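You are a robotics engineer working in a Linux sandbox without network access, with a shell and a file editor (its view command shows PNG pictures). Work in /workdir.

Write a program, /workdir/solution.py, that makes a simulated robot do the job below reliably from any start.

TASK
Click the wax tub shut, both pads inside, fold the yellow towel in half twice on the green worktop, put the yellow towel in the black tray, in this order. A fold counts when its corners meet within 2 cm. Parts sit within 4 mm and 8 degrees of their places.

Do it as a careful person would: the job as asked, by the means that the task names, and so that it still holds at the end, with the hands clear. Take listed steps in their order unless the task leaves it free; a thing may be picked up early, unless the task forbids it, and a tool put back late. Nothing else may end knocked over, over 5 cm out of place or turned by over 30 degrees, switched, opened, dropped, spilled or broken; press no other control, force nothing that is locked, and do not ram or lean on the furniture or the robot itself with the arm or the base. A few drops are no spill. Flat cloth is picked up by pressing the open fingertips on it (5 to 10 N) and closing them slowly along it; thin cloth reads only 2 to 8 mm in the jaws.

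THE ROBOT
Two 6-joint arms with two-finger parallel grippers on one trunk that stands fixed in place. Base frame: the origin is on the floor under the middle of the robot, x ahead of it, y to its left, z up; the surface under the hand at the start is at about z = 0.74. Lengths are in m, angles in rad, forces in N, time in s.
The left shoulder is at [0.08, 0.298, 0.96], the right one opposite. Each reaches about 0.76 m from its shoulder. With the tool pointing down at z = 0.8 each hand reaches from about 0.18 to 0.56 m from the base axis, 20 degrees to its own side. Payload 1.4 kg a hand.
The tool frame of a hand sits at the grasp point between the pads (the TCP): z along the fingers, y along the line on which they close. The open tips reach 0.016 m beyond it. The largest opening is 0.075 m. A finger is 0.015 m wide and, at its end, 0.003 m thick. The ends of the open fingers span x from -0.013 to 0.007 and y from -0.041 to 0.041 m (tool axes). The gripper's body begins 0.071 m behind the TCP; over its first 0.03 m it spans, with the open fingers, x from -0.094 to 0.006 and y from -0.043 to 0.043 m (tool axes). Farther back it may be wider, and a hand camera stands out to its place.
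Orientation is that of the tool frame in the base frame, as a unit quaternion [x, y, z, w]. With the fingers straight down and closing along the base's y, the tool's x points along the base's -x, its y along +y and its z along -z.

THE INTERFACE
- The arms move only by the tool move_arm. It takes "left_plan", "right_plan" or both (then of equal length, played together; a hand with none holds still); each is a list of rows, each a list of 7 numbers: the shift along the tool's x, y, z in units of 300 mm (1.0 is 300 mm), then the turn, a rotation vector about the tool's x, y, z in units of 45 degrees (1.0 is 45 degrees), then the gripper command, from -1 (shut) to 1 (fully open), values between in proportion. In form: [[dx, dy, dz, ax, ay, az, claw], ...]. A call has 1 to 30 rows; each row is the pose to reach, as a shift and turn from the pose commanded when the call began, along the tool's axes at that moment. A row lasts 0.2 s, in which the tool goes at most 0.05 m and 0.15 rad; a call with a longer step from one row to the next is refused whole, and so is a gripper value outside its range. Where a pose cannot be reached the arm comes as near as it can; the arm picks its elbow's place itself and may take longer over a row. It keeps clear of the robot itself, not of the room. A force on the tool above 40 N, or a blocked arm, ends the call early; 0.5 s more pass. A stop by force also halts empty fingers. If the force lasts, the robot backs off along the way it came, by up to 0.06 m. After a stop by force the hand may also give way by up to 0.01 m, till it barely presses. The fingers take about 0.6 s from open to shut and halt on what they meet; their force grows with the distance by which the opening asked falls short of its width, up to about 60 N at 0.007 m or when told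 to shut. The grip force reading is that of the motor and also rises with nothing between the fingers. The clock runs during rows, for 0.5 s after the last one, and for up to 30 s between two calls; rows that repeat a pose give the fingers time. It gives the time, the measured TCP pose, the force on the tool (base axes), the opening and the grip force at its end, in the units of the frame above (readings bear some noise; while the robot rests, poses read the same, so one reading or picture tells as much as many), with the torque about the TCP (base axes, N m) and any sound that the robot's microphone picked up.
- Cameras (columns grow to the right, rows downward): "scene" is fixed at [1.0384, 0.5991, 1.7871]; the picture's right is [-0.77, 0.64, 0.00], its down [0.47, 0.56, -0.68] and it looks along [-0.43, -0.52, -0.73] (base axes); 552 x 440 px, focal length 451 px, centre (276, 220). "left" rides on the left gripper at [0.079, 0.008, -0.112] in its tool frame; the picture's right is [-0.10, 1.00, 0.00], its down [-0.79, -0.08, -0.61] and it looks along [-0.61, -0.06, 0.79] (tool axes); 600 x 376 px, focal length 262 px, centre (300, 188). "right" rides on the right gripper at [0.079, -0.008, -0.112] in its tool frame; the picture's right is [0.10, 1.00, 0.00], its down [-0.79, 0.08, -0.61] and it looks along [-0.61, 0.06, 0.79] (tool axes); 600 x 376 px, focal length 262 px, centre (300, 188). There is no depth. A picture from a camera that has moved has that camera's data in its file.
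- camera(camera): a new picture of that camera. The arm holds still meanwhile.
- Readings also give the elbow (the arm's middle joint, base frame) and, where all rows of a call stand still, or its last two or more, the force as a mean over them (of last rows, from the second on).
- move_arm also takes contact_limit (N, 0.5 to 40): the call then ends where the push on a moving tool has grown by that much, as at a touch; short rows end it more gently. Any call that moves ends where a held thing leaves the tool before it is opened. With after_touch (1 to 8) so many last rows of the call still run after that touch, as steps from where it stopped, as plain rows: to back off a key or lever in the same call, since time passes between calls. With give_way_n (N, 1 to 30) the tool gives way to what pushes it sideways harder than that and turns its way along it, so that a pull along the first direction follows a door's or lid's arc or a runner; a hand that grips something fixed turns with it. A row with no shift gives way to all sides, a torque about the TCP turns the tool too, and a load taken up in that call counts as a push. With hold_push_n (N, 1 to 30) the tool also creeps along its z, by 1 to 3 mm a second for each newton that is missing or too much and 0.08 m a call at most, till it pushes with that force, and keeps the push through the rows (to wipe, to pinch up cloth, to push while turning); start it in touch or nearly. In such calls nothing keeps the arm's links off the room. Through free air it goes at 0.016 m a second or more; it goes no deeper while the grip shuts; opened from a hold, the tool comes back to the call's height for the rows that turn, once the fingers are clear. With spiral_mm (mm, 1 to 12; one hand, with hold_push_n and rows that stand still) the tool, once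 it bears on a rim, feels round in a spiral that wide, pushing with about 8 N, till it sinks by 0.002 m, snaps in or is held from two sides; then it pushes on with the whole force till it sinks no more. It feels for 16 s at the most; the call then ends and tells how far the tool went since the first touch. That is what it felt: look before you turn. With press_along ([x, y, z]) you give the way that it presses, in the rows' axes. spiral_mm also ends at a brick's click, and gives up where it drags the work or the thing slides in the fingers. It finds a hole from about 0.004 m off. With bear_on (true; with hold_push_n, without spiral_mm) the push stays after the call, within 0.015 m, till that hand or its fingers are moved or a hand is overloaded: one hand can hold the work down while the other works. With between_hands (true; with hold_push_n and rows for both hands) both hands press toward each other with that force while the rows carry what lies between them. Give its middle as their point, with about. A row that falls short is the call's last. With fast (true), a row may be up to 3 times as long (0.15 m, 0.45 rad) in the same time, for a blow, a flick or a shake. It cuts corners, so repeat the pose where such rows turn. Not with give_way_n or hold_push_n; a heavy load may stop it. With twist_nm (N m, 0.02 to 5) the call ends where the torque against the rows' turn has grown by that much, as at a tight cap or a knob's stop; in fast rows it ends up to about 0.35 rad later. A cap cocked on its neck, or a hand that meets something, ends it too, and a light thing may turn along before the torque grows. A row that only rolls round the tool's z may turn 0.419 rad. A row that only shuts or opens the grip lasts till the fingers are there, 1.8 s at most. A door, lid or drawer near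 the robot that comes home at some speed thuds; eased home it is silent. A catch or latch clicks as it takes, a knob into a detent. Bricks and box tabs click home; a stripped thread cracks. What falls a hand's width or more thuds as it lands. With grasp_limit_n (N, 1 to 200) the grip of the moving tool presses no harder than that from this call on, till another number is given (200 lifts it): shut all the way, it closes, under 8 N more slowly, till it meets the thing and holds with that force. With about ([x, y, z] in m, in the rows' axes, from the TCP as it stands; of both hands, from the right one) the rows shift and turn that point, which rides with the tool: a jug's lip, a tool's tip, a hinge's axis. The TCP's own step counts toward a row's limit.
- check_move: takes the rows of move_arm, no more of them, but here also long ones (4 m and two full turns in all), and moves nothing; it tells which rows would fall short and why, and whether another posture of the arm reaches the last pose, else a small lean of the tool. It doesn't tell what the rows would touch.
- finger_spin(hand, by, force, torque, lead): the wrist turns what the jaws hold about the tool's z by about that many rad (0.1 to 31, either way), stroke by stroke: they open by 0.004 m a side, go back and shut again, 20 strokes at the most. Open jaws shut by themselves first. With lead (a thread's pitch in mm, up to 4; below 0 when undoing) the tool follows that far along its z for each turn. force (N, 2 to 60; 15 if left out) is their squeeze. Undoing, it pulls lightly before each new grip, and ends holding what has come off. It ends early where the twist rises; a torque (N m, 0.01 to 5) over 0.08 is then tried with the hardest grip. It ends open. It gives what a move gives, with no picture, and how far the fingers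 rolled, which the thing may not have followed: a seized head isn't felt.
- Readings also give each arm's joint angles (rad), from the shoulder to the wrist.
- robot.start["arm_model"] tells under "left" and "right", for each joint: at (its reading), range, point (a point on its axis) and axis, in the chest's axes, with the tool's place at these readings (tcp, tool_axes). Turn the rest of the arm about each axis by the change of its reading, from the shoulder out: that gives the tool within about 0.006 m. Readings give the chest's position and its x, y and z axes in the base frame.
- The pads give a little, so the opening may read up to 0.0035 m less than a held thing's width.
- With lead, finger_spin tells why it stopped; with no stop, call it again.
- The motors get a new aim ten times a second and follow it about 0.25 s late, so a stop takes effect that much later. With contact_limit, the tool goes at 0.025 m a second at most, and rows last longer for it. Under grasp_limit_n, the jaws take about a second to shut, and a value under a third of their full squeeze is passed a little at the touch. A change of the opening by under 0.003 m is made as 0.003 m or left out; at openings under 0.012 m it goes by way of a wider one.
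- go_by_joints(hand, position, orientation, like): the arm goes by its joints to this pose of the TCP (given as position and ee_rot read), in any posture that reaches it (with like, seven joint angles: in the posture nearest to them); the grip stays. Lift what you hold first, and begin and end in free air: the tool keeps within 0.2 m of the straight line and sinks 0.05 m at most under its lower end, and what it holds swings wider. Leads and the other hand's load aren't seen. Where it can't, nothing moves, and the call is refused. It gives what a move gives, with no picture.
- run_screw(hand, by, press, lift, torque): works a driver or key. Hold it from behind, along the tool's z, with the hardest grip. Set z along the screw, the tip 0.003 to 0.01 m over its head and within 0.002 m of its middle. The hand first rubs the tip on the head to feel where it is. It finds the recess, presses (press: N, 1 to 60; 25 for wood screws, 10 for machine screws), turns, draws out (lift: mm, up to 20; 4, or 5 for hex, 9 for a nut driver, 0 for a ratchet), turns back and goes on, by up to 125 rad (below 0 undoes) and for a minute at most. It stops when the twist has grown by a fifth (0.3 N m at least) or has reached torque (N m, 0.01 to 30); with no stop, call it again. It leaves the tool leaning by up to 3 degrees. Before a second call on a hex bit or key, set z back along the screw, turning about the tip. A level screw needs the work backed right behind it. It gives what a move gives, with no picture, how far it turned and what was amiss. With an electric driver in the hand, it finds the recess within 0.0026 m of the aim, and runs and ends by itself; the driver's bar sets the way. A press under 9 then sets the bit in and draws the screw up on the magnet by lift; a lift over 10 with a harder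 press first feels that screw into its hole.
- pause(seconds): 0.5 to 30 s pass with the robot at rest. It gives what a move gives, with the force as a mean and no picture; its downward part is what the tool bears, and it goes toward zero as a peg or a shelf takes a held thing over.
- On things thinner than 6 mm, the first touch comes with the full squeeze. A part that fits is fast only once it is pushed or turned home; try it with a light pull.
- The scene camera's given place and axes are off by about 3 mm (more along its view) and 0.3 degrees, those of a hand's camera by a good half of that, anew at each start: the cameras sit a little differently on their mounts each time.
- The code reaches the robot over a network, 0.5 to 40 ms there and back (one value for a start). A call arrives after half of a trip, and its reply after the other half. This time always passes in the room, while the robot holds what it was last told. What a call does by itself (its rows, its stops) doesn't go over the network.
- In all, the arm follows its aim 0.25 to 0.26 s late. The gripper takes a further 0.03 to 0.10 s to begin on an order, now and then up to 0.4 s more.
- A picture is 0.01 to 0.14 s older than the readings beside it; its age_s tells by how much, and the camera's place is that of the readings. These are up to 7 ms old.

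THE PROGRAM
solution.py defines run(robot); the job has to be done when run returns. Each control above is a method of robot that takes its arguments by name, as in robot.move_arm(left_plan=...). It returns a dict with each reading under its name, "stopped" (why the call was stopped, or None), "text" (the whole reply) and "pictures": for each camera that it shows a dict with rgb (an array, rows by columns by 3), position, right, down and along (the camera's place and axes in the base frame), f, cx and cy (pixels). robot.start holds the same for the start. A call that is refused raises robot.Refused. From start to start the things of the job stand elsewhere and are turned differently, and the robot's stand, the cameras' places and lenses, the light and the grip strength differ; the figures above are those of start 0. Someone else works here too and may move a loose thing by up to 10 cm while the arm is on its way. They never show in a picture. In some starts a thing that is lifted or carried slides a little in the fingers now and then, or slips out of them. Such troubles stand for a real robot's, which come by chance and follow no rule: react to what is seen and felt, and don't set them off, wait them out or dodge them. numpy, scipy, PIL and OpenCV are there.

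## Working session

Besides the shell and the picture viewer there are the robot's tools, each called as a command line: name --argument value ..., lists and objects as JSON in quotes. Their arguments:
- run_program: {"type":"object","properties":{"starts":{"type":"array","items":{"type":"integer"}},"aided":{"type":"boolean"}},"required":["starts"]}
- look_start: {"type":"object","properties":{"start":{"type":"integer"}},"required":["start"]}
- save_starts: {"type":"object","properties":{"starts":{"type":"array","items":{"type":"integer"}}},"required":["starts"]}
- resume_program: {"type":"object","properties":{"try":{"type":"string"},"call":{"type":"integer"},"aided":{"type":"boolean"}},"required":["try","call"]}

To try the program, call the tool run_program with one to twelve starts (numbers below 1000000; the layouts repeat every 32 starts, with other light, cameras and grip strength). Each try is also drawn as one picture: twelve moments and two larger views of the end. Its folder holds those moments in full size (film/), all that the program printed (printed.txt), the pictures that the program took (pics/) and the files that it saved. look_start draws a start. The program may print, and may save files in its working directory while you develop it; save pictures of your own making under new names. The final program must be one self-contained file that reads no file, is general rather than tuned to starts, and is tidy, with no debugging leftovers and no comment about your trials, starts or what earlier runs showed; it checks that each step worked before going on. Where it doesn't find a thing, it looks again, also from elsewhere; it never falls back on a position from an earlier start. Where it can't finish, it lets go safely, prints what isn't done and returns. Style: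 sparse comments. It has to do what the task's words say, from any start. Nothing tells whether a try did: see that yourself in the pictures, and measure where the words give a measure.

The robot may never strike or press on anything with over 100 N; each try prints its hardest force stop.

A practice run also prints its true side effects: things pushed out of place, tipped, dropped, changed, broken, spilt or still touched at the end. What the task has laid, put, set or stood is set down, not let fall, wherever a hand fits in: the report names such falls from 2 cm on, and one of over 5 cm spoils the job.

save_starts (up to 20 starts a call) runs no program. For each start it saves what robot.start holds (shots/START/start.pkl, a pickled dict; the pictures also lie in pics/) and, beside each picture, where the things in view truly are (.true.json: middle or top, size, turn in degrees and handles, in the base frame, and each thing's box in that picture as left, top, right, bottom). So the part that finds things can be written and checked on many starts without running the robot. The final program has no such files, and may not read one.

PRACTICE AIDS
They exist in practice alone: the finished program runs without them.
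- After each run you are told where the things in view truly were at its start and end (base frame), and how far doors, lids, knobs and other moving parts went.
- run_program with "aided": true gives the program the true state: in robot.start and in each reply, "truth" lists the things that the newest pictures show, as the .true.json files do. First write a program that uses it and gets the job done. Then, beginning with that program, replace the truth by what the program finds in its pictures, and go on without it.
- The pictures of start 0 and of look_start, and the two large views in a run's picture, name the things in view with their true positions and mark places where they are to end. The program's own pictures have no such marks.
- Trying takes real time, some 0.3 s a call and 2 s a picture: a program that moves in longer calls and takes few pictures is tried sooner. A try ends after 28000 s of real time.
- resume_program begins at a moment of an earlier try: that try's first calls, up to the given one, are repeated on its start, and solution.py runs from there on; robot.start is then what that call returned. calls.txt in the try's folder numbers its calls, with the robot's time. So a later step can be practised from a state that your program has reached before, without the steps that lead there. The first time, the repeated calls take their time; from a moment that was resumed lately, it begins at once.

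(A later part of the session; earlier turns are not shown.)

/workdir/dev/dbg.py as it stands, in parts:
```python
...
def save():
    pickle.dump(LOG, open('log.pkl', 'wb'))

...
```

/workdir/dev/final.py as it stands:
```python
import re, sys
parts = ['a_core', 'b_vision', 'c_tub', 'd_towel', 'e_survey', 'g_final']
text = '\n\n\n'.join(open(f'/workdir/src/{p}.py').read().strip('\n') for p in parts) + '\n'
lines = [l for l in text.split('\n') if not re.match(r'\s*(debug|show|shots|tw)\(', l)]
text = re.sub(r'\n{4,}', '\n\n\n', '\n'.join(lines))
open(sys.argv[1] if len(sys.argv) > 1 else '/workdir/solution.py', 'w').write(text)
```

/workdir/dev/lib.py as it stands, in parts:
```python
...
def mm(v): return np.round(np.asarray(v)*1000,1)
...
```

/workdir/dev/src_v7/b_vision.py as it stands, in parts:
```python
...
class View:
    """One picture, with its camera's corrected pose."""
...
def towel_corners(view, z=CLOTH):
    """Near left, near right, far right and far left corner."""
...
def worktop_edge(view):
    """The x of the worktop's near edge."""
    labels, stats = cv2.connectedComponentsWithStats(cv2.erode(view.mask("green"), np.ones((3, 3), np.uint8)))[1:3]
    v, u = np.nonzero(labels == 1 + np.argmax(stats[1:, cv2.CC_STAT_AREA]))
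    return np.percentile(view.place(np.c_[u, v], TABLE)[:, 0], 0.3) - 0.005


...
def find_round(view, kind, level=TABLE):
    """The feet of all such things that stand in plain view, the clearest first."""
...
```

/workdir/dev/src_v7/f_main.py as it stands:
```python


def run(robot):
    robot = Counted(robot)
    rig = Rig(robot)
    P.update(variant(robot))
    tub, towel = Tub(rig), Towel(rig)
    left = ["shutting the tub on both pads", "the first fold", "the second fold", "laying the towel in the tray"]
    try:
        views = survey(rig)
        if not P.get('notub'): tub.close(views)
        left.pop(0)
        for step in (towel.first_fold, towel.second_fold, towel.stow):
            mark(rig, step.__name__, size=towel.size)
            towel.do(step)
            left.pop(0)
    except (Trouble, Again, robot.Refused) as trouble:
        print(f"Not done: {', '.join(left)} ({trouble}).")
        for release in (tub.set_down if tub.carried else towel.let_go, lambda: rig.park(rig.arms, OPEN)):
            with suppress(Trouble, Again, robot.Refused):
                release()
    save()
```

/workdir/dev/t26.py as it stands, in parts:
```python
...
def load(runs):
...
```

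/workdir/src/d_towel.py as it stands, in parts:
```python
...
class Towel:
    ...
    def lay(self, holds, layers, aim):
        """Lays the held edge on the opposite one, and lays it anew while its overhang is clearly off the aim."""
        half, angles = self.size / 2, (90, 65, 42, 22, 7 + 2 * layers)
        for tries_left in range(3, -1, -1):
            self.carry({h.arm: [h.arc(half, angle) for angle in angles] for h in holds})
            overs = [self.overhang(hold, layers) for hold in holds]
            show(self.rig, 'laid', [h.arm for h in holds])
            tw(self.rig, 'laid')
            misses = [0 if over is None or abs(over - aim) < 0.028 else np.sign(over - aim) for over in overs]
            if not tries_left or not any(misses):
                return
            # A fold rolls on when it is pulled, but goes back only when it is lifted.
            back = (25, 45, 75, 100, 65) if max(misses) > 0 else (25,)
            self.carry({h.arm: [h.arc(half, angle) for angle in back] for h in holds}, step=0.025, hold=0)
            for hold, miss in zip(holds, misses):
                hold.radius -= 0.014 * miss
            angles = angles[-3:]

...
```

run_program --starts '[516,517,518,519]' --aided true

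```text
start 516: the program ran to its end; ended at 148 s after 127 calls; force stops 0; side effects: none; picture: runs/139_start516/film.png
truly, at the start (base frame, m): wax tub middle [0.419, 0.174, 0.772], turned 169.0 degrees; wax pad middle [0.602, 0.212, 0.748], turned 180.0 degrees; wax pad middle [0.515, 0.113, 0.748], turned 36.0 degrees; tub lid middle [0.298, 0.3, 0.747], turned 16.0 degrees; yellow towel middle [0.476, -0.146, 0.744], its own corners [[0.281, 0.003, 0.744], [0.318, -0.339, 0.743], [0.673, -0.303, 0.745], [0.632, 0.05, 0.744]], 98% lying open; green worktop top [0.602, -0.15, 0.74], turned -90.0 degrees; black tray top [0.46, -0.5, 0.744], turned -90.0 degrees; red tray middle [0.36, 0.76, 0.753], turned -90.0 degrees
truly, at the end (base frame, m): wax tub middle [0.419, 0.174, 0.772], turned 169.0 degrees; wax pad middle [0.602, 0.212, 0.748], turned 180.0 degrees; wax pad middle [0.515, 0.113, 0.748], turned 36.0 degrees; tub lid middle [0.298, 0.3, 0.747], turned 16.0 degrees; yellow towel middle [0.46, -0.501, 0.757], its own corners [[0.555, -0.415, 0.748], [0.544, -0.406, 0.751], [0.53, -0.42, 0.765], [0.532, -0.413, 0.747]], 27% lying open; green worktop top [0.602, -0.15, 0.74], turned -90.0 degrees; black tray top [0.46, -0.5, 0.744], turned -90.0 degrees; black tray middle [0.46, -0.5, 0.76], turned -90.0 degrees

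start 517: the program ran to its end; ended at 277 s after 208 calls; force stops 0; side effects: none; picture: runs/139_start517/film.png
truly, at the start (base frame, m): wax tub middle [0.343, 0.304, 0.772], turned -173.0 degrees; wax pad middle [0.528, 0.32, 0.748], turned 60.0 degrees; wax pad middle [0.434, 0.446, 0.748], turned -103.0 degrees; tub lid middle [0.209, 0.316, 0.747], turned -86.0 degrees; yellow towel middle [0.45, 0.013, 0.744], its own corners [[0.25, 0.155, 0.744], [0.299, -0.185, 0.743], [0.652, -0.137, 0.745], [0.599, 0.214, 0.744]], 98% lying open; green worktop top [0.502, 0.0, 0.74], turned -90.0 degrees; black tray top [0.36, -0.35, 0.744], turned -90.0 degrees; black tray middle [0.36, -0.35, 0.76], turned -90.0 degrees
truly, at the end (base frame, m): wax tub middle [0.343, 0.304, 0.772], turned -173.0 degrees; wax pad middle [0.528, 0.32, 0.748], turned 60.0 degrees; wax pad middle [0.434, 0.446, 0.748], turned -103.0 degrees; tub lid middle [0.209, 0.316, 0.747], turned -86.0 degrees; yellow towel middle [0.367, -0.355, 0.757], its own corners [[0.438, -0.264, 0.753], [0.442, -0.267, 0.759], [0.462, -0.279, 0.755], [0.452, -0.259, 0.748]], 26% lying open; green worktop top [0.502, 0.0, 0.74], turned -90.0 degrees; black tray top [0.36, -0.35, 0.744], turned -90.0 degrees; black tray middle [0.36, -0.35, 0.76], turned -90.0 degrees

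start 518: the program ran to its end; ended at 147 s after 125 calls; force stops 0; side effects: none; picture: runs/139_start518/film.png
truly, at the start (base frame, m): wax tub middle [0.393, 0.368, 0.772], turned -162.0 degrees; wax pad middle [0.691, 0.274, 0.748], turned 167.0 degrees; wax pad middle [0.41, 0.271, 0.748], turned 81.0 degrees; tub lid middle [0.443, 0.183, 0.747], turned 58.0 degrees; yellow towel middle [0.58, -0.044, 0.744], its own corners [[0.381, 0.1, 0.744], [0.426, -0.241, 0.743], [0.781, -0.197, 0.745], [0.731, 0.156, 0.744]], 98% lying open; green worktop top [0.652, -0.05, 0.74], turned -90.0 degrees; black tray top [0.51, -0.4, 0.744], turned -90.0 degrees
truly, at the end (base frame, m): wax tub middle [0.393, 0.368, 0.772], turned -162.0 degrees; wax pad middle [0.691, 0.274, 0.748], turned 167.0 degrees; wax pad middle [0.41, 0.271, 0.748], turned 81.0 degrees; tub lid middle [0.443, 0.183, 0.747], turned 58.0 degrees; yellow towel middle [0.512, -0.404, 0.756], its own corners [[0.597, -0.331, 0.753], [0.589, -0.298, 0.747], [0.593, -0.307, 0.757], [0.597, -0.33, 0.747]], 28% lying open; green worktop top [0.652, -0.05, 0.74], turned -90.0 degrees; black tray top [0.51, -0.4, 0.744], turned -90.0 degrees; black tray middle [0.51, -0.4, 0.76], turned -90.0 degrees

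start 519: the program ran to its end; ended at 142 s after 122 calls; force stops 0; side effects: none; picture: runs/139_start519/film.png
truly, at the start (base frame, m): wax tub middle [0.348, 0.074, 0.772], turned -9.0 degrees; wax pad middle [0.602, 0.16, 0.748], turned -11.0 degrees; wax pad middle [0.492, 0.323, 0.748], turned -154.0 degrees; tub lid middle [0.326, 0.177, 0.747], turned -41.0 degrees; yellow towel middle [0.472, -0.128, 0.744], its own corners [[0.272, 0.014, 0.744], [0.32, -0.326, 0.743], [0.674, -0.278, 0.745], [0.621, 0.073, 0.744]], 98% lying open; green worktop top [0.602, -0.15, 0.74], turned -90.0 degrees; black tray top [0.46, -0.5, 0.744], turned -90.0 degrees
truly, at the end (base frame, m): wax tub middle [0.348, 0.074, 0.772], turned -9.0 degrees; wax pad middle [0.602, 0.16, 0.748], turned -11.0 degrees; wax pad middle [0.492, 0.323, 0.748], turned -154.0 degrees; tub lid middle [0.326, 0.177, 0.747], turned -41.0 degrees; yellow towel middle [0.465, -0.502, 0.755], its own corners [[0.538, -0.391, 0.752], [0.542, -0.421, 0.759], [0.543, -0.43, 0.765], [0.543, -0.395, 0.748]], 28% lying open; green worktop top [0.602, -0.15, 0.74], turned -90.0 degrees; black tray top [0.46, -0.5, 0.744], turned -90.0 degrees; black tray middle [0.46, -0.5, 0.76], turned -90.0 degrees
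```

```bash
cd /workdir && for s in 516 517 518 519; do echo == $s; grep -E "FORCED|TOWEL (laid|FOLD|STOWED)|AGAIN|overhang" runs/139_start$s/debug.txt | cut -c1-150; cat runs/139_start$s/printed.txt; done
```

```text
== 516
  46.6 FORCED 0
  51.9 overhang left [20, 'h'] radius 179.5
  51.9 overhang right [17, 'h'] radius 179.5
  51.9    TOWEL laid [[473, 31, 770], [511, -302, 764], [519, -315, 745], [486, 41, 744]] 0.775 0.48
  57.4    TOWEL FOLD1 [[508, 41, 745], [542, -302, 754], [519, -315, 745], [486, 41, 743]] 0.757 0.51
  83.1 FORCED 0
  87.9 overhang right [8, 'h'] radius 146.0
  87.9    TOWEL laid [[540, -107, 743], [523, -147, 799], [504, -166, 778], [519, -107, 743]] 0.799 0.25
  97.4    TOWEL FOLD2 [[540, -107, 745], [524, -97, 747], [503, -110, 762], [519, -107, 743]] 0.795 0.26
 145.4    TOWEL STOWED [[555, -415, 748], [544, -406, 751], [530, -420, 765], [532, -413, 747]] 0.786 0.27
== 517
  48.0 FORCED 1
  52.5 overhang left [-41, 'h'] radius 119.5
  52.5 overhang right [-35, 'h'] radius 119.5
  52.5    TOWEL laid [[421, 181, 763], [467, -158, 759], [532, -162, 745], [481, 191, 744]] 0.774 0.55
  56.9 overhang left [-23, 'h'] radius 133.5
  56.9 overhang right [-25, 'h'] radius 133.5
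  56.9    TOWEL laid [[434, 183, 765], [480, -156, 761], [532, -162, 745], [481, 191, 744]] 0.775 0.52
  62.7    TOWEL FOLD1 [[465, 189, 749], [513, -150, 754], [532, -162, 745], [481, 191, 744]] 0.758 0.52
  95.3 FORCED 1
 100.3 overhang right [13, 'h'] radius 147.4
 100.3    TOWEL laid [[490, 53, 749], [491, 39, 782], [505, -17, 792], [506, 56, 744]] 0.799 0.26
 105.2    TOWEL FOLD2 [[490, 53, 749], [491, 50, 755], [506, 50, 754], [506, 56, 744]] 0.78 0.26
 147.8 AGAIN the jaws hold too few layers
 175.4 AGAIN the jaws hold too few layers
 203.6 AGAIN the jaws hold too few layers
 236.6 AGAIN the jaws hold too few layers
 275.3    TOWEL STOWED [[438, -264, 753], [442, -267, 759], [462, -279, 755], [452, -259, 748]] 0.78 0.26
== 518
  50.6 FORCED 2
  55.4 overhang left [-3, 'h'] radius 149.5
  55.4 overhang right [7, 'h'] radius 149.5
  55.4    TOWEL laid [[491, 126, 767], [532, -210, 759], [565, -216, 745], [523, 139, 744]] 0.777 0.51
  61.1    TOWEL FOLD1 [[522, 136, 752], [565, -206, 757], [565, -216, 745], [523, 139, 744]] 0.759 0.52
  88.5 FORCED 2
  93.9 overhang right [32, 's'] radius 176.7
  93.9    TOWEL laid [[546, 4, 749], [533, -9, 797], [530, -42, 791], [546, 7, 743]] 0.797 0.24
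  99.0    TOWEL FOLD2 [[546, 4, 749], [534, 35, 743], [533, 27, 753], [546, 7, 743]] 0.768 0.28
 144.8    TOWEL STOWED [[597, -331, 753], [589, -298, 747], [593, -307, 757], [597, -330, 747]] 0.776 0.28
== 519
  48.3 FORCED 3
  53.0 overhang left [4, 'h'] radius 149.5
  53.0 overhang right [-3, 'h'] radius 149.5
  53.0    TOWEL laid [[441, 37, 765], [495, -295, 759], [533, -305, 745], [474, 48, 744]] 0.779 0.51
  58.5    TOWEL FOLD1 [[471, 47, 749], [534, -290, 755], [533, -305, 745], [474, 48, 743]] 0.758 0.51
  86.9 FORCED 3
  91.3 overhang right [-12, 'h'] radius 116.0
  91.3    TOWEL laid [[491, -51, 749], [491, -81, 764], [489, -148, 780], [494, -50, 743]] 0.797 0.28
  96.2    TOWEL FOLD2 [[491, -51, 749], [495, -79, 755], [492, -83, 765], [494, -50, 743]] 0.771 0.28
 139.4    TOWEL STOWED [[538, -391, 752], [542, -421, 759], [543, -430, 765], [543, -395, 748]] 0.774 0.28
```

```bash
cd /workdir && sed -i 's/abs(over - aim) < 0.028/abs(over - aim) < 0.024/' src/d_towel.py && python3 dev/final.py && python3 -m py_compile solution.py && grep -nE "debug|P\.get|truth|show\(|shots\(|open\(|tw\(" solution.py; awk 'length>140' solution.py | wc -l; cp solution.py dev/final_v8.py; diff dev/final_v7.py dev/final_v8.py; python3 - <<'EOF'
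import ast,builtins,re
src=open('/workdir/solution.py').read(); t=ast.parse(src)
names=[n.id for n in ast.walk(t) if isinstance(n,ast.Name) and isinstance(n.ctx,ast.Load)]+[n.attr for n in ast.walk(t) if isinstance(n,ast.Attribute) and isinstance(n.ctx,ast.Load)]
for n in ast.walk(t):
    if isinstance(n,(ast.FunctionDef,ast.ClassDef)) and n.name not in names: print('unused def',n.name)
    if isinstance(n,ast.FunctionDef):
        st={x.id for x in ast.walk(n) if isinstance(x,ast.Name) and isinstance(x.ctx,ast.Store)}|{a.arg for a in n.args.args}; ld={x.id for x in ast.walk(n) if isinstance(x,ast.Name) and isinstance(x.ctx,ast.Load)}
        if st-ld-{'_','self'}: print(n.name,'unused',st-ld-{'_','self'})
    if isinstance(n,ast.Attribute) and isinstance(n.ctx,ast.Store) and n.attr not in names: print('unused attr',n.attr)
for n in t.body:
    if isinstance(n,ast.Assign):
        for x in ast.walk(n.targets[0]):
            if isinstance(x,ast.Name) and x.id not in names: print('unused const',x.id)
print(len(re.findall(r'#',src)),'comments')
EOF
```

```text
0
1238,1240c1238,1240
<     def lay(self, holds, layers, low, high):
<         """Lays the held edge on the opposite one, and lays it anew till its overhang is between low and high."""
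<         half, angles, aim = self.size / 2, (90, 65, 42, 22, 7 + 2 * layers), (low + high) / 2
---
>     def lay(self, holds, layers, aim):
>         """Lays the held edge on the opposite one, and lays it anew while its overhang is clearly off the aim."""
>         half, angles = self.size / 2, (90, 65, 42, 22, 7 + 2 * layers)
1244c1244,1245
<             if not tries_left or all(over is None or low < over <= high for over in overs):
---
>             misses = [0 if over is None or abs(over - aim) < 0.024 else np.sign(over - aim) for over in overs]
>             if not tries_left or not any(misses):
1247,1248c1248
<             too_far = any(over and over > high for over in overs)
<             back = (25, 45, 75, 100, 65) if too_far else (25,)
---
>             back = (25, 45, 75, 100, 65) if max(misses) > 0 else (25,)
1250,1255c1250,1252
<             for hold, over in zip(holds, overs):
<                 if over and over > high:
<                     hold.radius -= np.clip(0.45 * (over - aim), 0.006, 0.016)
<                 elif over and over <= low:
<                     hold.radius += np.clip(0.7 * (aim - over), 0.005, 0.016)
<             angles, low = angles[-3:], min(low, -0.003)
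---
>             for hold, miss in zip(holds, misses):
>                 hold.radius -= 0.014 * miss
>             angles = angles[-3:]
1292c1289
<         self.lay(holds, 1, -0.03, 0.03)
---
>         self.lay(holds, 1, 0.0)
1343c1340
<         self.lay([hold], 2, -0.005, 0.029)
---
>         self.lay([hold], 2, 0.015)
unused def run
unused def __init__
unused def __init__
unused def __init__
unused def __init__
unused def __init__
unused def __init__
22 comments
```

run_program --starts '[1060,1061,1062,1063,1064,1065,1066,1067,1068,1069,1070,1071]'

```text
start 1060: the program ran to its end; ended at 296 s after 252 calls; force stops 0; side effects: none; picture: runs/140_start1060/film.png
truly, at the start (base frame, m): wax tub middle [0.419, 0.174, 0.772], turned 169.0 degrees; wax pad middle [0.602, 0.212, 0.748], turned 180.0 degrees; wax pad middle [0.515, 0.113, 0.748], turned 36.0 degrees; tub lid middle [0.298, 0.3, 0.747], turned 16.0 degrees; yellow towel middle [0.476, -0.146, 0.744], its own corners [[0.281, 0.003, 0.744], [0.318, -0.339, 0.743], [0.673, -0.303, 0.745], [0.632, 0.05, 0.744]], 98% lying open; green worktop top [0.602, -0.15, 0.74], turned -90.0 degrees; black tray top [0.46, -0.5, 0.744], turned -90.0 degrees; red tray middle [0.36, 0.76, 0.753], turned -90.0 degrees
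truly, at the end (base frame, m): wax tub middle [0.418, 0.175, 0.772], turned 169.0 degrees; tub lid middle [0.418, 0.175, 0.799], turned -4.0 degrees; yellow towel middle [0.458, -0.491, 0.756], its own corners [[0.538, -0.405, 0.752], [0.54, -0.396, 0.755], [0.541, -0.408, 0.766], [0.543, -0.407, 0.747]], 26% lying open; green worktop top [0.602, -0.15, 0.74], turned -90.0 degrees; black tray top [0.46, -0.5, 0.744], turned -90.0 degrees; black tray middle [0.46, -0.5, 0.76], turned -90.0 degrees; red tray middle [0.36, 0.76, 0.753], turned -90.0 degrees

start 1061: the program ran to its end; ended at 292 s after 254 calls; force stops 0; side effects: none; picture: runs/140_start1061/film.png
truly, at the start (base frame, m): wax tub middle [0.343, 0.304, 0.772], turned -173.0 degrees; wax pad middle [0.528, 0.32, 0.748], turned 60.0 degrees; wax pad middle [0.434, 0.446, 0.748], turned -103.0 degrees; tub lid middle [0.209, 0.316, 0.747], turned -86.0 degrees; yellow towel middle [0.45, 0.013, 0.744], its own corners [[0.25, 0.155, 0.744], [0.299, -0.185, 0.743], [0.652, -0.137, 0.745], [0.599, 0.214, 0.744]], 98% lying open; green worktop top [0.502, 0.0, 0.74], turned -90.0 degrees; black tray top [0.36, -0.35, 0.744], turned -90.0 degrees; black tray middle [0.36, -0.35, 0.76], turned -90.0 degrees
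truly, at the end (base frame, m): wax tub middle [0.342, 0.304, 0.772], turned -173.0 degrees; tub lid middle [0.342, 0.304, 0.799], turned -93.0 degrees; yellow towel middle [0.363, -0.35, 0.756], its own corners [[0.442, -0.257, 0.752], [0.436, -0.253, 0.756], [0.44, -0.264, 0.765], [0.445, -0.26, 0.747]], 26% lying open; green worktop top [0.502, 0.0, 0.74], turned -90.0 degrees; black tray top [0.36, -0.35, 0.744], turned -90.0 degrees; black tray middle [0.36, -0.35, 0.76], turned -90.0 degrees

start 1062: the program ran to its end; ended at 295 s after 252 calls; force stops 0; side effects: none; picture: runs/140_start1062/film.png
truly, at the start (base frame, m): wax tub middle [0.393, 0.368, 0.772], turned -162.0 degrees; wax pad middle [0.691, 0.274, 0.748], turned 167.0 degrees; wax pad middle [0.41, 0.271, 0.748], turned 81.0 degrees; tub lid middle [0.443, 0.183, 0.747], turned 58.0 degrees; yellow towel middle [0.58, -0.044, 0.744], its own corners [[0.381, 0.1, 0.744], [0.426, -0.241, 0.743], [0.781, -0.197, 0.745], [0.731, 0.156, 0.744]], 98% lying open; green worktop top [0.652, -0.05, 0.74], turned -90.0 degrees; black tray top [0.51, -0.4, 0.744], turned -90.0 degrees
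truly, at the end (base frame, m): wax tub middle [0.392, 0.368, 0.772], turned -162.0 degrees; tub lid middle [0.392, 0.368, 0.799], turned 86.0 degrees; yellow towel middle [0.514, -0.394, 0.756], its own corners [[0.59, -0.3, 0.753], [0.59, -0.296, 0.758], [0.594, -0.311, 0.764], [0.591, -0.299, 0.747]], 26% lying open; green worktop top [0.652, -0.05, 0.74], turned -90.0 degrees; black tray top [0.51, -0.4, 0.744], turned -90.0 degrees; black tray middle [0.51, -0.4, 0.76], turned -90.0 degrees

start 1063: the program ran to its end; ended at 332 s after 294 calls; force stops 1, the hardest at 40 N; side effects: none; picture: runs/140_start1063/film.png
truly, at the start (base frame, m): wax tub middle [0.348, 0.074, 0.772], turned -9.0 degrees; wax pad middle [0.602, 0.16, 0.748], turned -11.0 degrees; wax pad middle [0.492, 0.323, 0.748], turned -154.0 degrees; tub lid middle [0.326, 0.177, 0.747], turned -41.0 degrees; yellow towel middle [0.472, -0.128, 0.744], its own corners [[0.272, 0.014, 0.744], [0.321, -0.326, 0.743], [0.674, -0.278, 0.745], [0.621, 0.074, 0.744]], 98% lying open; green worktop top [0.602, -0.15, 0.74], turned -90.0 degrees; black tray top [0.46, -0.5, 0.744], turned -90.0 degrees; red tray middle [0.36, 0.76, 0.753], turned -90.0 degrees
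truly, at the end (base frame, m): wax tub middle [0.347, 0.074, 0.772], turned -9.0 degrees; tub lid middle [0.347, 0.074, 0.799], turned -95.0 degrees; yellow towel middle [0.456, -0.501, 0.756], its own corners [[0.53, -0.405, 0.752], [0.525, -0.401, 0.756], [0.529, -0.408, 0.764], [0.535, -0.407, 0.747]], 26% lying open; green worktop top [0.602, -0.15, 0.74], turned -90.0 degrees; black tray top [0.46, -0.5, 0.744], turned -90.0 degrees; black tray middle [0.46, -0.5, 0.76], turned -90.0 degrees

start 1064: the program ran to its end; ended at 259 s after 213 calls; force stops 0; side effects: none; picture: runs/140_start1064/film.png
truly, at the start (base frame, m): wax tub middle [0.557, 0.339, 0.772], turned 72.0 degrees; wax pad middle [0.404, 0.113, 0.748], turned 67.0 degrees; wax pad middle [0.491, 0.164, 0.748], turned -9.0 degrees; tub lid middle [0.35, 0.249, 0.747], turned 66.0 degrees; yellow towel middle [0.513, -0.146, 0.744], its own corners [[0.32, 0.005, 0.744], [0.352, -0.336, 0.743], [0.708, -0.306, 0.745], [0.672, 0.048, 0.744]], 97% lying open; green worktop top [0.602, -0.15, 0.74], turned -90.0 degrees; black tray top [0.46, -0.5, 0.744], turned -90.0 degrees; red tray middle [0.36, 0.76, 0.753], turned -90.0 degrees
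truly, at the end (base frame, m): wax tub middle [0.556, 0.34, 0.772], turned 71.0 degrees; tub lid middle [0.556, 0.34, 0.799], turned -18.0 degrees; yellow towel middle [0.462, -0.495, 0.756], its own corners [[0.537, -0.402, 0.752], [0.536, -0.396, 0.757], [0.541, -0.408, 0.765], [0.539, -0.401, 0.747]], 26% lying open; green worktop top [0.602, -0.15, 0.74], turned -90.0 degrees; black tray top [0.46, -0.5, 0.744], turned -90.0 degrees; black tray middle [0.46, -0.5, 0.76], turned -90.0 degrees

start 1065: the program ran to its end; ended at 402 s after 346 calls; force stops 0; side effects: none; picture: runs/140_start1065/film.png
truly, at the start (base frame, m): wax tub middle [0.337, 0.311, 0.772], turned 58.0 degrees; wax pad middle [0.194, 0.422, 0.748], turned -1.0 degrees; wax pad middle [0.479, 0.297, 0.748], turned -117.0 degrees; tub lid middle [0.306, 0.437, 0.747], turned -92.0 degrees; yellow towel middle [0.501, 0.014, 0.744], its own corners [[0.3, 0.155, 0.744], [0.351, -0.185, 0.743], [0.704, -0.135, 0.745], [0.649, 0.216, 0.744]], 97% lying open; green worktop top [0.502, 0.0, 0.74], turned -90.0 degrees; black tray top [0.36, -0.35, 0.744], turned -90.0 degrees; black tray middle [0.36, -0.35, 0.76], turned -90.0 degrees
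truly, at the end (base frame, m): wax tub middle [0.336, 0.311, 0.772], turned 57.0 degrees; tub lid middle [0.336, 0.311, 0.799], turned -119.0 degrees; yellow towel middle [0.365, -0.351, 0.756], its own corners [[0.446, -0.262, 0.752], [0.443, -0.256, 0.757], [0.448, -0.271, 0.764], [0.444, -0.255, 0.747]], 26% lying open; green worktop top [0.502, 0.0, 0.74], turned -90.0 degrees; black tray top [0.36, -0.35, 0.744], turned -90.0 degrees; black tray middle [0.36, -0.35, 0.76], turned -90.0 degrees

start 1066: the program ran to its end; ended at 366 s after 364 calls; force stops 0; side effects: none; picture: runs/140_start1066/film.png
truly, at the start (base frame, m): wax tub middle [0.26, 0.135, 0.772], turned 89.0 degrees; wax pad middle [0.366, 0.168, 0.748], turned 50.0 degrees; wax pad middle [0.507, 0.201, 0.748], turned -69.0 degrees; tub lid middle [0.209, 0.361, 0.747], turned -91.0 degrees; yellow towel middle [0.499, -0.065, 0.744], its own corners [[0.315, 0.097, 0.744], [0.327, -0.246, 0.743], [0.684, -0.236, 0.745], [0.669, 0.119, 0.744]], 98% lying open; green worktop top [0.502, -0.1, 0.74], turned -90.0 degrees; black tray top [0.36, -0.45, 0.744], turned -90.0 degrees; black tray middle [0.36, -0.45, 0.76], turned -90.0 degrees
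truly, at the end (base frame, m): wax tub middle [0.292, 0.15, 0.768], turned 3.0 degrees; tub lid middle [0.291, 0.123, 0.77], turned 177.0 degrees; yellow towel middle [0.366, -0.453, 0.756], its own corners [[0.446, -0.359, 0.752], [0.44, -0.357, 0.757], [0.447, -0.37, 0.764], [0.445, -0.362, 0.747]], 26% lying open; green worktop top [0.502, -0.1, 0.74], turned -90.0 degrees; black tray top [0.36, -0.45, 0.744], turned -90.0 degrees; black tray middle [0.36, -0.45, 0.76], turned -90.0 degrees

start 1067: the program ran to its end; ended at 344 s after 302 calls; force stops 0; side effects: none; picture: runs/140_start1067/film.png
truly, at the start (base frame, m): wax tub middle [0.314, 0.168, 0.772], turned -32.0 degrees; wax pad middle [0.527, 0.285, 0.748], turned -125.0 degrees; wax pad middle [0.435, 0.248, 0.748], turned 85.0 degrees; tub lid middle [0.469, 0.447, 0.747], turned 31.0 degrees; yellow towel middle [0.502, -0.023, 0.744], its own corners [[0.306, 0.124, 0.744], [0.345, -0.217, 0.743], [0.7, -0.179, 0.745], [0.656, 0.174, 0.744]], 98% lying open; green worktop top [0.552, -0.05, 0.74], turned -90.0 degrees; black tray top [0.41, -0.4, 0.744], turned -90.0 degrees; red tray middle [0.31, 0.86, 0.753], turned -90.0 degrees; black tray middle [0.41, -0.4, 0.76], turned -90.0 degrees
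truly, at the end (base frame, m): wax tub middle [0.313, 0.169, 0.772], turned -32.0 degrees; tub lid middle [0.313, 0.169, 0.799], turned -16.0 degrees; yellow towel middle [0.42, -0.402, 0.756], its own corners [[0.483, -0.298, 0.752], [0.489, -0.298, 0.756], [0.491, -0.308, 0.763], [0.486, -0.301, 0.747]], 26% lying open; green worktop top [0.552, -0.05, 0.74], turned -90.0 degrees; black tray top [0.41, -0.4, 0.744], turned -90.0 degrees; black tray middle [0.41, -0.4, 0.76], turned -90.0 degrees

start 1068: the program ran to its end; ended at 298 s after 305 calls; force stops 0; side effects: none; picture: runs/140_start1068/film.png
truly, at the start (base frame, m): wax tub middle [0.291, 0.423, 0.772], turned 179.0 degrees; wax pad middle [0.339, 0.567, 0.748], turned 116.0 degrees; wax pad middle [0.33, 0.327, 0.748], turned -132.0 degrees; tub lid middle [0.546, 0.355, 0.747], turned 164.0 degrees; yellow towel middle [0.479, 0.054, 0.744], its own corners [[0.289, 0.209, 0.744], [0.315, -0.134, 0.743], [0.671, -0.109, 0.745], [0.641, 0.245, 0.744]], 98% lying open; green worktop top [0.552, 0.05, 0.74], turned -90.0 degrees; black tray top [0.41, -0.3, 0.744], turned -90.0 degrees; black tray middle [0.41, -0.3, 0.76], turned -90.0 degrees
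truly, at the end (base frame, m): wax tub middle [0.288, 0.421, 0.772], turned 180.0 degrees; tub lid middle [0.288, 0.421, 0.799], turned 84.0 degrees; yellow towel middle [0.41, -0.297, 0.756], its own corners [[0.481, -0.201, 0.752], [0.487, -0.2, 0.756], [0.49, -0.211, 0.765], [0.485, -0.201, 0.747]], 26% lying open; green worktop top [0.552, 0.05, 0.74], turned -90.0 degrees; black tray top [0.41, -0.3, 0.744], turned -90.0 degrees; black tray middle [0.41, -0.3, 0.76], turned -90.0 degrees

start 1069: the program ran to its end; ended at 295 s after 283 calls; force stops 0; side effects: none; picture: runs/140_start1069/film.png
truly, at the start (base frame, m): wax tub middle [0.321, 0.298, 0.772], turned 103.0 degrees; wax pad middle [0.533, 0.477, 0.748], turned 91.0 degrees; wax pad middle [0.515, 0.34, 0.748], turned 45.0 degrees; tub lid middle [0.343, 0.492, 0.747], turned -7.0 degrees; yellow towel middle [0.552, 0.073, 0.744], its own corners [[0.38, 0.248, 0.744], [0.368, -0.095, 0.743], [0.725, -0.111, 0.745], [0.734, 0.245, 0.744]], 98% lying open; green worktop top [0.602, 0.05, 0.74], turned -90.0 degrees; black tray top [0.46, -0.3, 0.744], turned -90.0 degrees; black tray middle [0.46, -0.3, 0.76], turned -90.0 degrees
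truly, at the end (base frame, m): wax tub middle [0.32, 0.3, 0.772], turned 103.0 degrees; tub lid middle [0.32, 0.3, 0.799], turned -44.0 degrees; yellow towel middle [0.464, -0.298, 0.756], its own corners [[0.54, -0.205, 0.752], [0.546, -0.203, 0.755], [0.547, -0.217, 0.765], [0.538, -0.207, 0.747]], 27% lying open; green worktop top [0.602, 0.05, 0.74], turned -90.0 degrees; black tray top [0.46, -0.3, 0.744], turned -90.0 degrees; black tray middle [0.46, -0.3, 0.76], turned -90.0 degrees

start 1070: the program ran to its end; ended at 257 s after 232 calls; force stops 0; side effects: none; picture: runs/140_start1070/film.png
truly, at the start (base frame, m): wax tub middle [0.494, 0.206, 0.772], turned 133.0 degrees; wax pad middle [0.29, 0.193, 0.748], turned 155.0 degrees; wax pad middle [0.461, 0.355, 0.748], turned -132.0 degrees; tub lid middle [0.321, 0.313, 0.747], turned 43.0 degrees; yellow towel middle [0.458, -0.081, 0.744], its own corners [[0.256, 0.057, 0.744], [0.31, -0.281, 0.743], [0.663, -0.228, 0.745], [0.604, 0.123, 0.744]], 98% lying open; green worktop top [0.552, -0.1, 0.74], turned -90.0 degrees; black tray top [0.41, -0.45, 0.744], turned -90.0 degrees; red tray middle [0.31, 0.81, 0.753], turned -90.0 degrees
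truly, at the end (base frame, m): wax tub middle [0.492, 0.207, 0.772], turned 134.0 degrees; tub lid middle [0.492, 0.207, 0.799], turned 108.0 degrees; yellow towel middle [0.418, -0.442, 0.756], its own corners [[0.499, -0.354, 0.753], [0.494, -0.348, 0.755], [0.502, -0.361, 0.764], [0.502, -0.353, 0.747]], 26% lying open; green worktop top [0.552, -0.1, 0.74], turned -90.0 degrees; black tray top [0.41, -0.45, 0.744], turned -90.0 degrees; black tray middle [0.41, -0.45, 0.76], turned -90.0 degrees

start 1071: the program ran to its end; ended at 286 s after 286 calls; force stops 0; side effects: none; picture: runs/140_start1071/film.png
truly, at the start (base frame, m): wax tub middle [0.274, 0.189, 0.772], turned -72.0 degrees; wax pad middle [0.563, 0.268, 0.748], turned 122.0 degrees; wax pad middle [0.241, 0.109, 0.748], turned -9.0 degrees; tub lid middle [0.316, 0.079, 0.747], turned -176.0 degrees; yellow towel middle [0.492, -0.143, 0.744], its own corners [[0.287, -0.008, 0.744], [0.347, -0.346, 0.743], [0.699, -0.286, 0.745], [0.634, 0.064, 0.744]], 98% lying open; green worktop top [0.502, -0.15, 0.74], turned -90.0 degrees; black tray top [0.36, -0.5, 0.744], turned -90.0 degrees; black tray middle [0.36, -0.5, 0.76], turned -90.0 degrees
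truly, at the end (base frame, m): wax tub middle [0.273, 0.189, 0.772], turned -72.0 degrees; tub lid middle [0.273, 0.189, 0.799], turned -162.0 degrees; yellow towel middle [0.362, -0.499, 0.756], its own corners [[0.44, -0.406, 0.752], [0.441, -0.403, 0.757], [0.445, -0.415, 0.764], [0.44, -0.408, 0.747]], 26% lying open; green worktop top [0.502, -0.15, 0.74], turned -90.0 degrees; black tray top [0.36, -0.5, 0.744], turned -90.0 degrees; black tray middle [0.36, -0.5, 0.76], turned -90.0 degrees
```

View /workdir/runs/140_start1066/film.png

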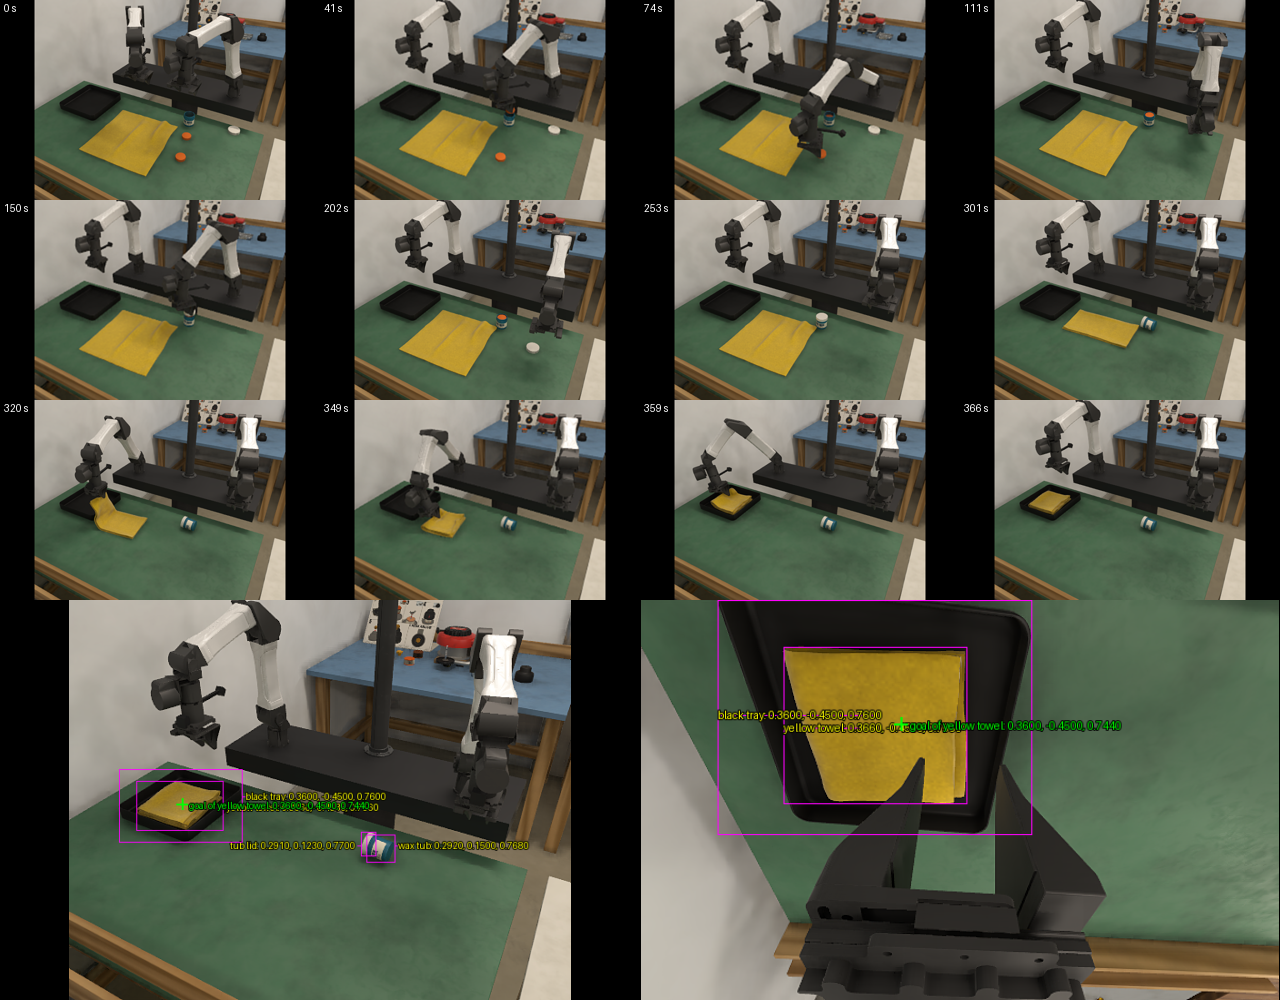

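```bash
cd /workdir && ls runs/140_start1066/pics | grep png | tr '\n' ' ' | cut -c1-2500; cat runs/140_start1066/printed.txt; cat dev/sheet.py | head -30
```

```text
000_left.png 000_right.png 000_scene.png 001_scene.png 002_left.png 003_right.png 006_left.png 007_right.png 011_left.png 012_right.png 016_left.png 017_right.png 023_left.png 031_left.png 035_left.png 038_left.png 046_left.png 051_left.png 055_left.png 063_left.png 070_left.png 079_left.png 082_left.png 086_left.png 096_left.png 101_left.png 105_left.png 112_left.png 119_left.png 120_scene.png 131_left.png 135_left.png 138_left.png 149_left.png 150_scene.png 156_scene.png 160_left.png 169_left.png 172_left.png 175_left.png 186_left.png 191_left.png 194_left.png 208_left.png 213_left.png 217_left.png 234_left.png 239_left.png 240_scene.png 245_left.png 246_scene.png 253_scene.png 258_left.png 266_left.png 270_left.png 273_left.png 282_left.png 287_left.png 290_left.png 301_left.png 311_left.png 313_scene.png 314_scene.png 315_scene.png 318_left.png 319_right.png 322_left.png 323_right.png 337_scene.png 338_scene.png 341_left.png 342_right.png 347_scene.png 348_scene.png 349_scene.png 352_right.png 355_right.png 364_scene.png 365_scene.png 368_right.png 372_scene.png 373_scene.png 376_right.png 379_right.png 390_scene.png 392_scene.png 394_scene.png 396_scene.png 400_scene.png 401_scene.png 
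import sys,glob
from PIL import Image, ImageDraw
run,cam,cols,scale=sys.argv[1],sys.argv[2],int(sys.argv[3]),float(sys.argv[4])
fs=sorted(glob.glob(f'/workdir/runs/{run}/pics/*_{cam}.png'),key=lambda f:int(f.split('/')[-1].split('_')[0]))
sel=sys.argv[5] if len(sys.argv)>5 else ':'
fs=eval(f'fs[{sel}]') if ':' in sel else [fs[i] for i in eval('['+sel+']')]
box=eval(sys.argv[6]) if len(sys.argv)>6 else None
ims=[Image.open(f) for f in fs]
if box: ims=[i.crop(box) for i in ims]
w,h=int(ims[0].width*scale),int(ims[0].height*scale)
im=Image.new('RGB',(w*cols,h*((len(ims)+cols-1)//cols)))
for k,(i,f) in enumerate(zip(ims,fs)):
    i=i.resize((w,h),Image.BICUBIC); ImageDraw.Draw(i).text((3,3),f.split('/')[-1],fill=(255,0,255)); im.paste(i,((k%cols)*w,(k//cols)*h))
im.save('/workdir/dev/v.png'); print(len(fs),im.size)
```

```bash
cd /workdir && python3 - <<'EOF'
from PIL import Image, ImageDraw
d='runs/140_start1066/pics/'
fs=['315_scene','318_left','322_left','337_scene','341_left','347_scene']
im=Image.new('RGB',(1500,2*376))
for k,f in enumerate(fs):
    i=Image.open(d+f+'.png').convert('RGB')
    i=i.crop((200,130,450,318)).resize((500,376),Image.BICUBIC) if 'scene' in f else i.crop((50,0,550,376))
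    ImageDraw.Draw(i).text((3,3),f,fill=(255,0,255)); im.paste(i,((k%3)*500,(k//3)*376))
im.save('/tmp/a.png')
EOF
sed -n '283,312p' runs/140_start1066/calls.txt | tr '\n' ';'
```

```text
283 257.0 s move_arm;284 258.2 s pause;285 258.2 s camera;286 258.2 s camera;287 259.4 s move_arm;288 260.6 s pause;289 260.6 s camera;290 260.7 s camera;291 262.4 s move_arm;292 263.9 s move_arm;293 265.1 s move_arm;294 266.0 s move_arm;295 267.5 s move_arm;296 268.4 s move_arm;297 281.4 s move_arm;298 282.4 s move_arm;299 283.9 s move_arm;300 286.4 s move_arm;301 288.0 s move_arm;302 288.0 s camera;303 288.0 s camera;304 291.4 s move_arm;305 292.6 s pause;306 292.6 s camera;307 292.6 s camera;308 293.8 s move_arm;309 295.3 s move_arm;310 296.9 s move_arm;311 300.7 s move_arm;312 300.7 s camera;
```

View /tmp/a.png

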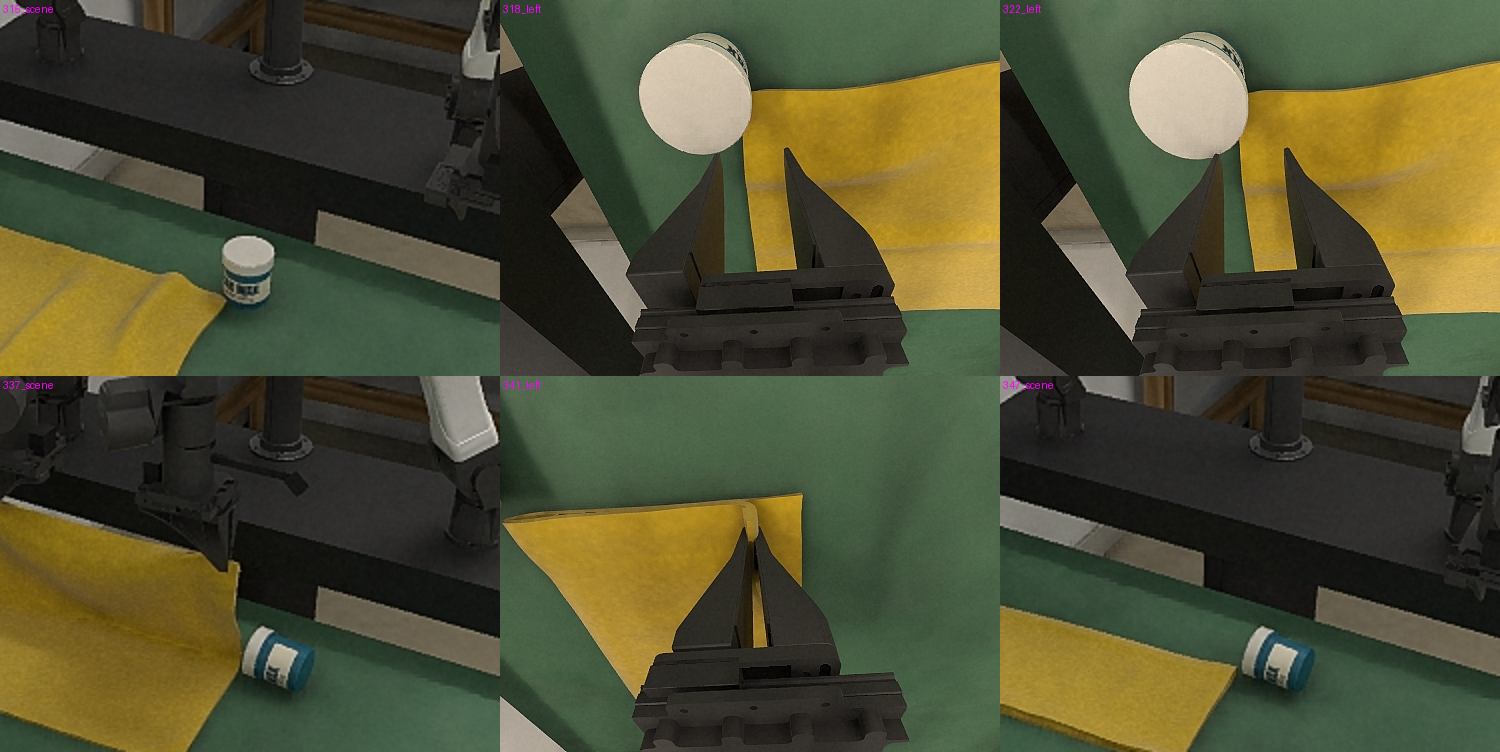

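```bash
cd /workdir && cat dev/lib.py | head -40; cat runs/140_start1066/pics/315_scene.json | head -c 600; python3 - <<'EOF'
import json,glob,numpy as np,importlib.util
from PIL import Image
sp=importlib.util.spec_from_file_location('s','/workdir/dev/final_v8.py'); s=importlib.util.module_from_spec(sp); sp.loader.exec_module(s)
d='/workdir/runs/140_start1066/pics/'
print()
for f in sorted(glob.glob(d+'*_scene.png'))[:16]:
    try: J=json.load(open(f[:-4]+'.json'))
    except Exception as e: print(f,'nojson'); continue
    print(f[-13:],list(J.keys())) if f.endswith('000_scene.png') else None
EOF
```

```text
import pickle,sys,json,time,types,glob
exec(open('/workdir/src/a_core.py').read()); exec(open('/workdir/src/b_vision.py').read())
np.set_printoptions(precision=1,suppress=True,linewidth=220)
KN={'wax tub':'tub','wax pad':'pad','tub lid':'lid'}
def mm(v): return np.round(np.asarray(v)*1000,1)
def views(run,name=None):
    run=sorted(glob.glob(f'/workdir/runs/{run}*'))[0]
    L=pickle.load(open(run+'/log.pkl','rb')); V=[]
    for l in L:
        if l[0]=='pic' and name in (None,l[1]):
            v=View(l[2]); v.p,v.R,v.hand,v.truth,v.clock,v.name=l[3]['p'],l[3]['R'],l[3]['hand'],l[4],l[5],l[1]; V.append(v)
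    return V
def feet(v,kind): return [np.r_[t['centre'][:2],t['foot_top_z'][0]] for t in v.truth if KN.get(t['name'])==kind]
def overlay(v,centre,half,scale,sets):
    c=np.array(centre).astype(int); im=cv2.getRectSubPix(v.rgb.astype(np.uint8),(2*half+1,2*half+1),(float(c[0]),float(c[1])))
    im=cv2.resize(im,None,fx=scale,fy=scale,interpolation=cv2.INTER_CUBIC)
    for pts,col in sets:
        for u in pts: cv2.circle(im,tuple((((u-c+half)+.5)*scale-.5).round().astype(int).tolist()),1,col,-1)
    return im
def sheet(ims,cols,name='/workdir/dev/v.png'):
    ims=ims+[ims[0]*0]*(-len(ims)%cols)
    cv2.imwrite(name,np.vstack([np.hstack(ims[i:i+cols]) for i in range(0,len(ims),cols)])[...,::-1])
def rings(v,kind,foot,frame=np.eye(3)):
    ring=np.array([way(a) for a in np.linspace(0,2*np.pi,60)])
    return v.pixel(foot+np.vstack([ring*r+UP*z for r,lo,hi in SHAPES[kind] for z in (lo,hi)])@frame.T)
{"position": [1.2345, 0.5058, 1.5585], "right": [-0.4835, 0.8754, 0.0], "down": [0.478, 0.264, -0.8377], "along": [-0.7333, -0.405, -0.5461], "f": 543.1, "cx": 276.0, "cy": 220.0, "age_s": 0.111}
000_scene.png ['position', 'right', 'down', 'along', 'f', 'cx', 'cy', 'age_s']
```

```bash
cd /workdir && cat > dev/t35.py <<'EOF'
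exec(open('/workdir/dev/lib.py').read())
from PIL import Image
d='/workdir/runs/%s/pics/'%sys.argv[1]
for f in sorted(glob.glob(d+'*_scene.png'))[:int(sys.argv[2])]:
    J=json.load(open(f[:-4]+'.json')); J['rgb']=np.array(Image.open(f).convert('RGB')); v=View(J)
    C=towel_corners(v)
    print(f[-13:],'tub',[mm(x[:2]) for x in find_round(v,'tub')],'A',C is not None and mm(C[0,:2]),'edge %.0f'%(1000*worktop_edge(v)))
EOF
python3 dev/t35.py 140_start1066 16; echo "{'all': dict()}" > dev/variants.txt && ./mk.sh src/c_tub.py src/d_towel.py src/e_survey.py src/f_main.py
```

```text
000_scene.png tub [array([263.8, 143.6])] A [317.  104.3] edge 172
001_scene.png tub [array([263.6, 143.6])] A [317.  104.6] edge 171
120_scene.png tub [array([264. , 143.2])] A [316.9 105. ] edge 172
150_scene.png tub [array([264.2, 143.2])] A [317.  104.1] edge 173
156_scene.png tub [array([263.9, 143. ])] A [317.  104.8] edge 172
240_scene.png tub [array([301.5, 118.5])] A [319.2 104.7] edge 171
246_scene.png tub [array([300.4, 118.2])] A [319.3 106.1] edge 171
253_scene.png tub [array([300.8, 118.4])] A [319.4 103.2] edge 171
313_scene.png tub [] A [318.3 105.4] edge 170
314_scene.png tub [] A [318.5 105.3] edge 170
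315_scene.png tub [] A [318.4 105.3] edge 170
337_scene.png tub [] A [150.9 101.4] edge 171
338_scene.png tub [] A [149.5 100.9] edge 171
347_scene.png tub [] A [305.5 110.3] edge 171
348_scene.png tub [] A [305.6 110.3] edge 170
349_scene.png tub [] A [305.7 110.1] edge 171
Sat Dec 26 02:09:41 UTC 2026
```

run_program --starts '[1066]' --aided true

```text
start 1066: the program ran to its end; ended at 294 s after 294 calls; force stops 0; side effects: none; picture: runs/141_start1066/film.png
truly, at the start (base frame, m): wax tub middle [0.26, 0.135, 0.772], turned 89.0 degrees; wax pad middle [0.366, 0.168, 0.748], turned 50.0 degrees; wax pad middle [0.507, 0.201, 0.748], turned -69.0 degrees; tub lid middle [0.209, 0.361, 0.747], turned -91.0 degrees; yellow towel middle [0.499, -0.065, 0.744], its own corners [[0.315, 0.097, 0.744], [0.327, -0.246, 0.743], [0.684, -0.236, 0.745], [0.669, 0.119, 0.744]], 98% lying open; green worktop top [0.502, -0.1, 0.74], turned -90.0 degrees; black tray top [0.36, -0.45, 0.744], turned -90.0 degrees; black tray middle [0.36, -0.45, 0.76], turned -90.0 degrees
truly, at the end (base frame, m): wax tub middle [0.259, 0.134, 0.772], turned 88.0 degrees; tub lid middle [0.259, 0.134, 0.799], turned -152.0 degrees; yellow towel middle [0.366, -0.445, 0.756], its own corners [[0.448, -0.357, 0.753], [0.443, -0.349, 0.754], [0.449, -0.362, 0.764], [0.449, -0.358, 0.747]], 26% lying open; green worktop top [0.502, -0.1, 0.74], turned -90.0 degrees; black tray top [0.36, -0.45, 0.744], turned -90.0 degrees; black tray middle [0.36, -0.45, 0.76], turned -90.0 degrees
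```

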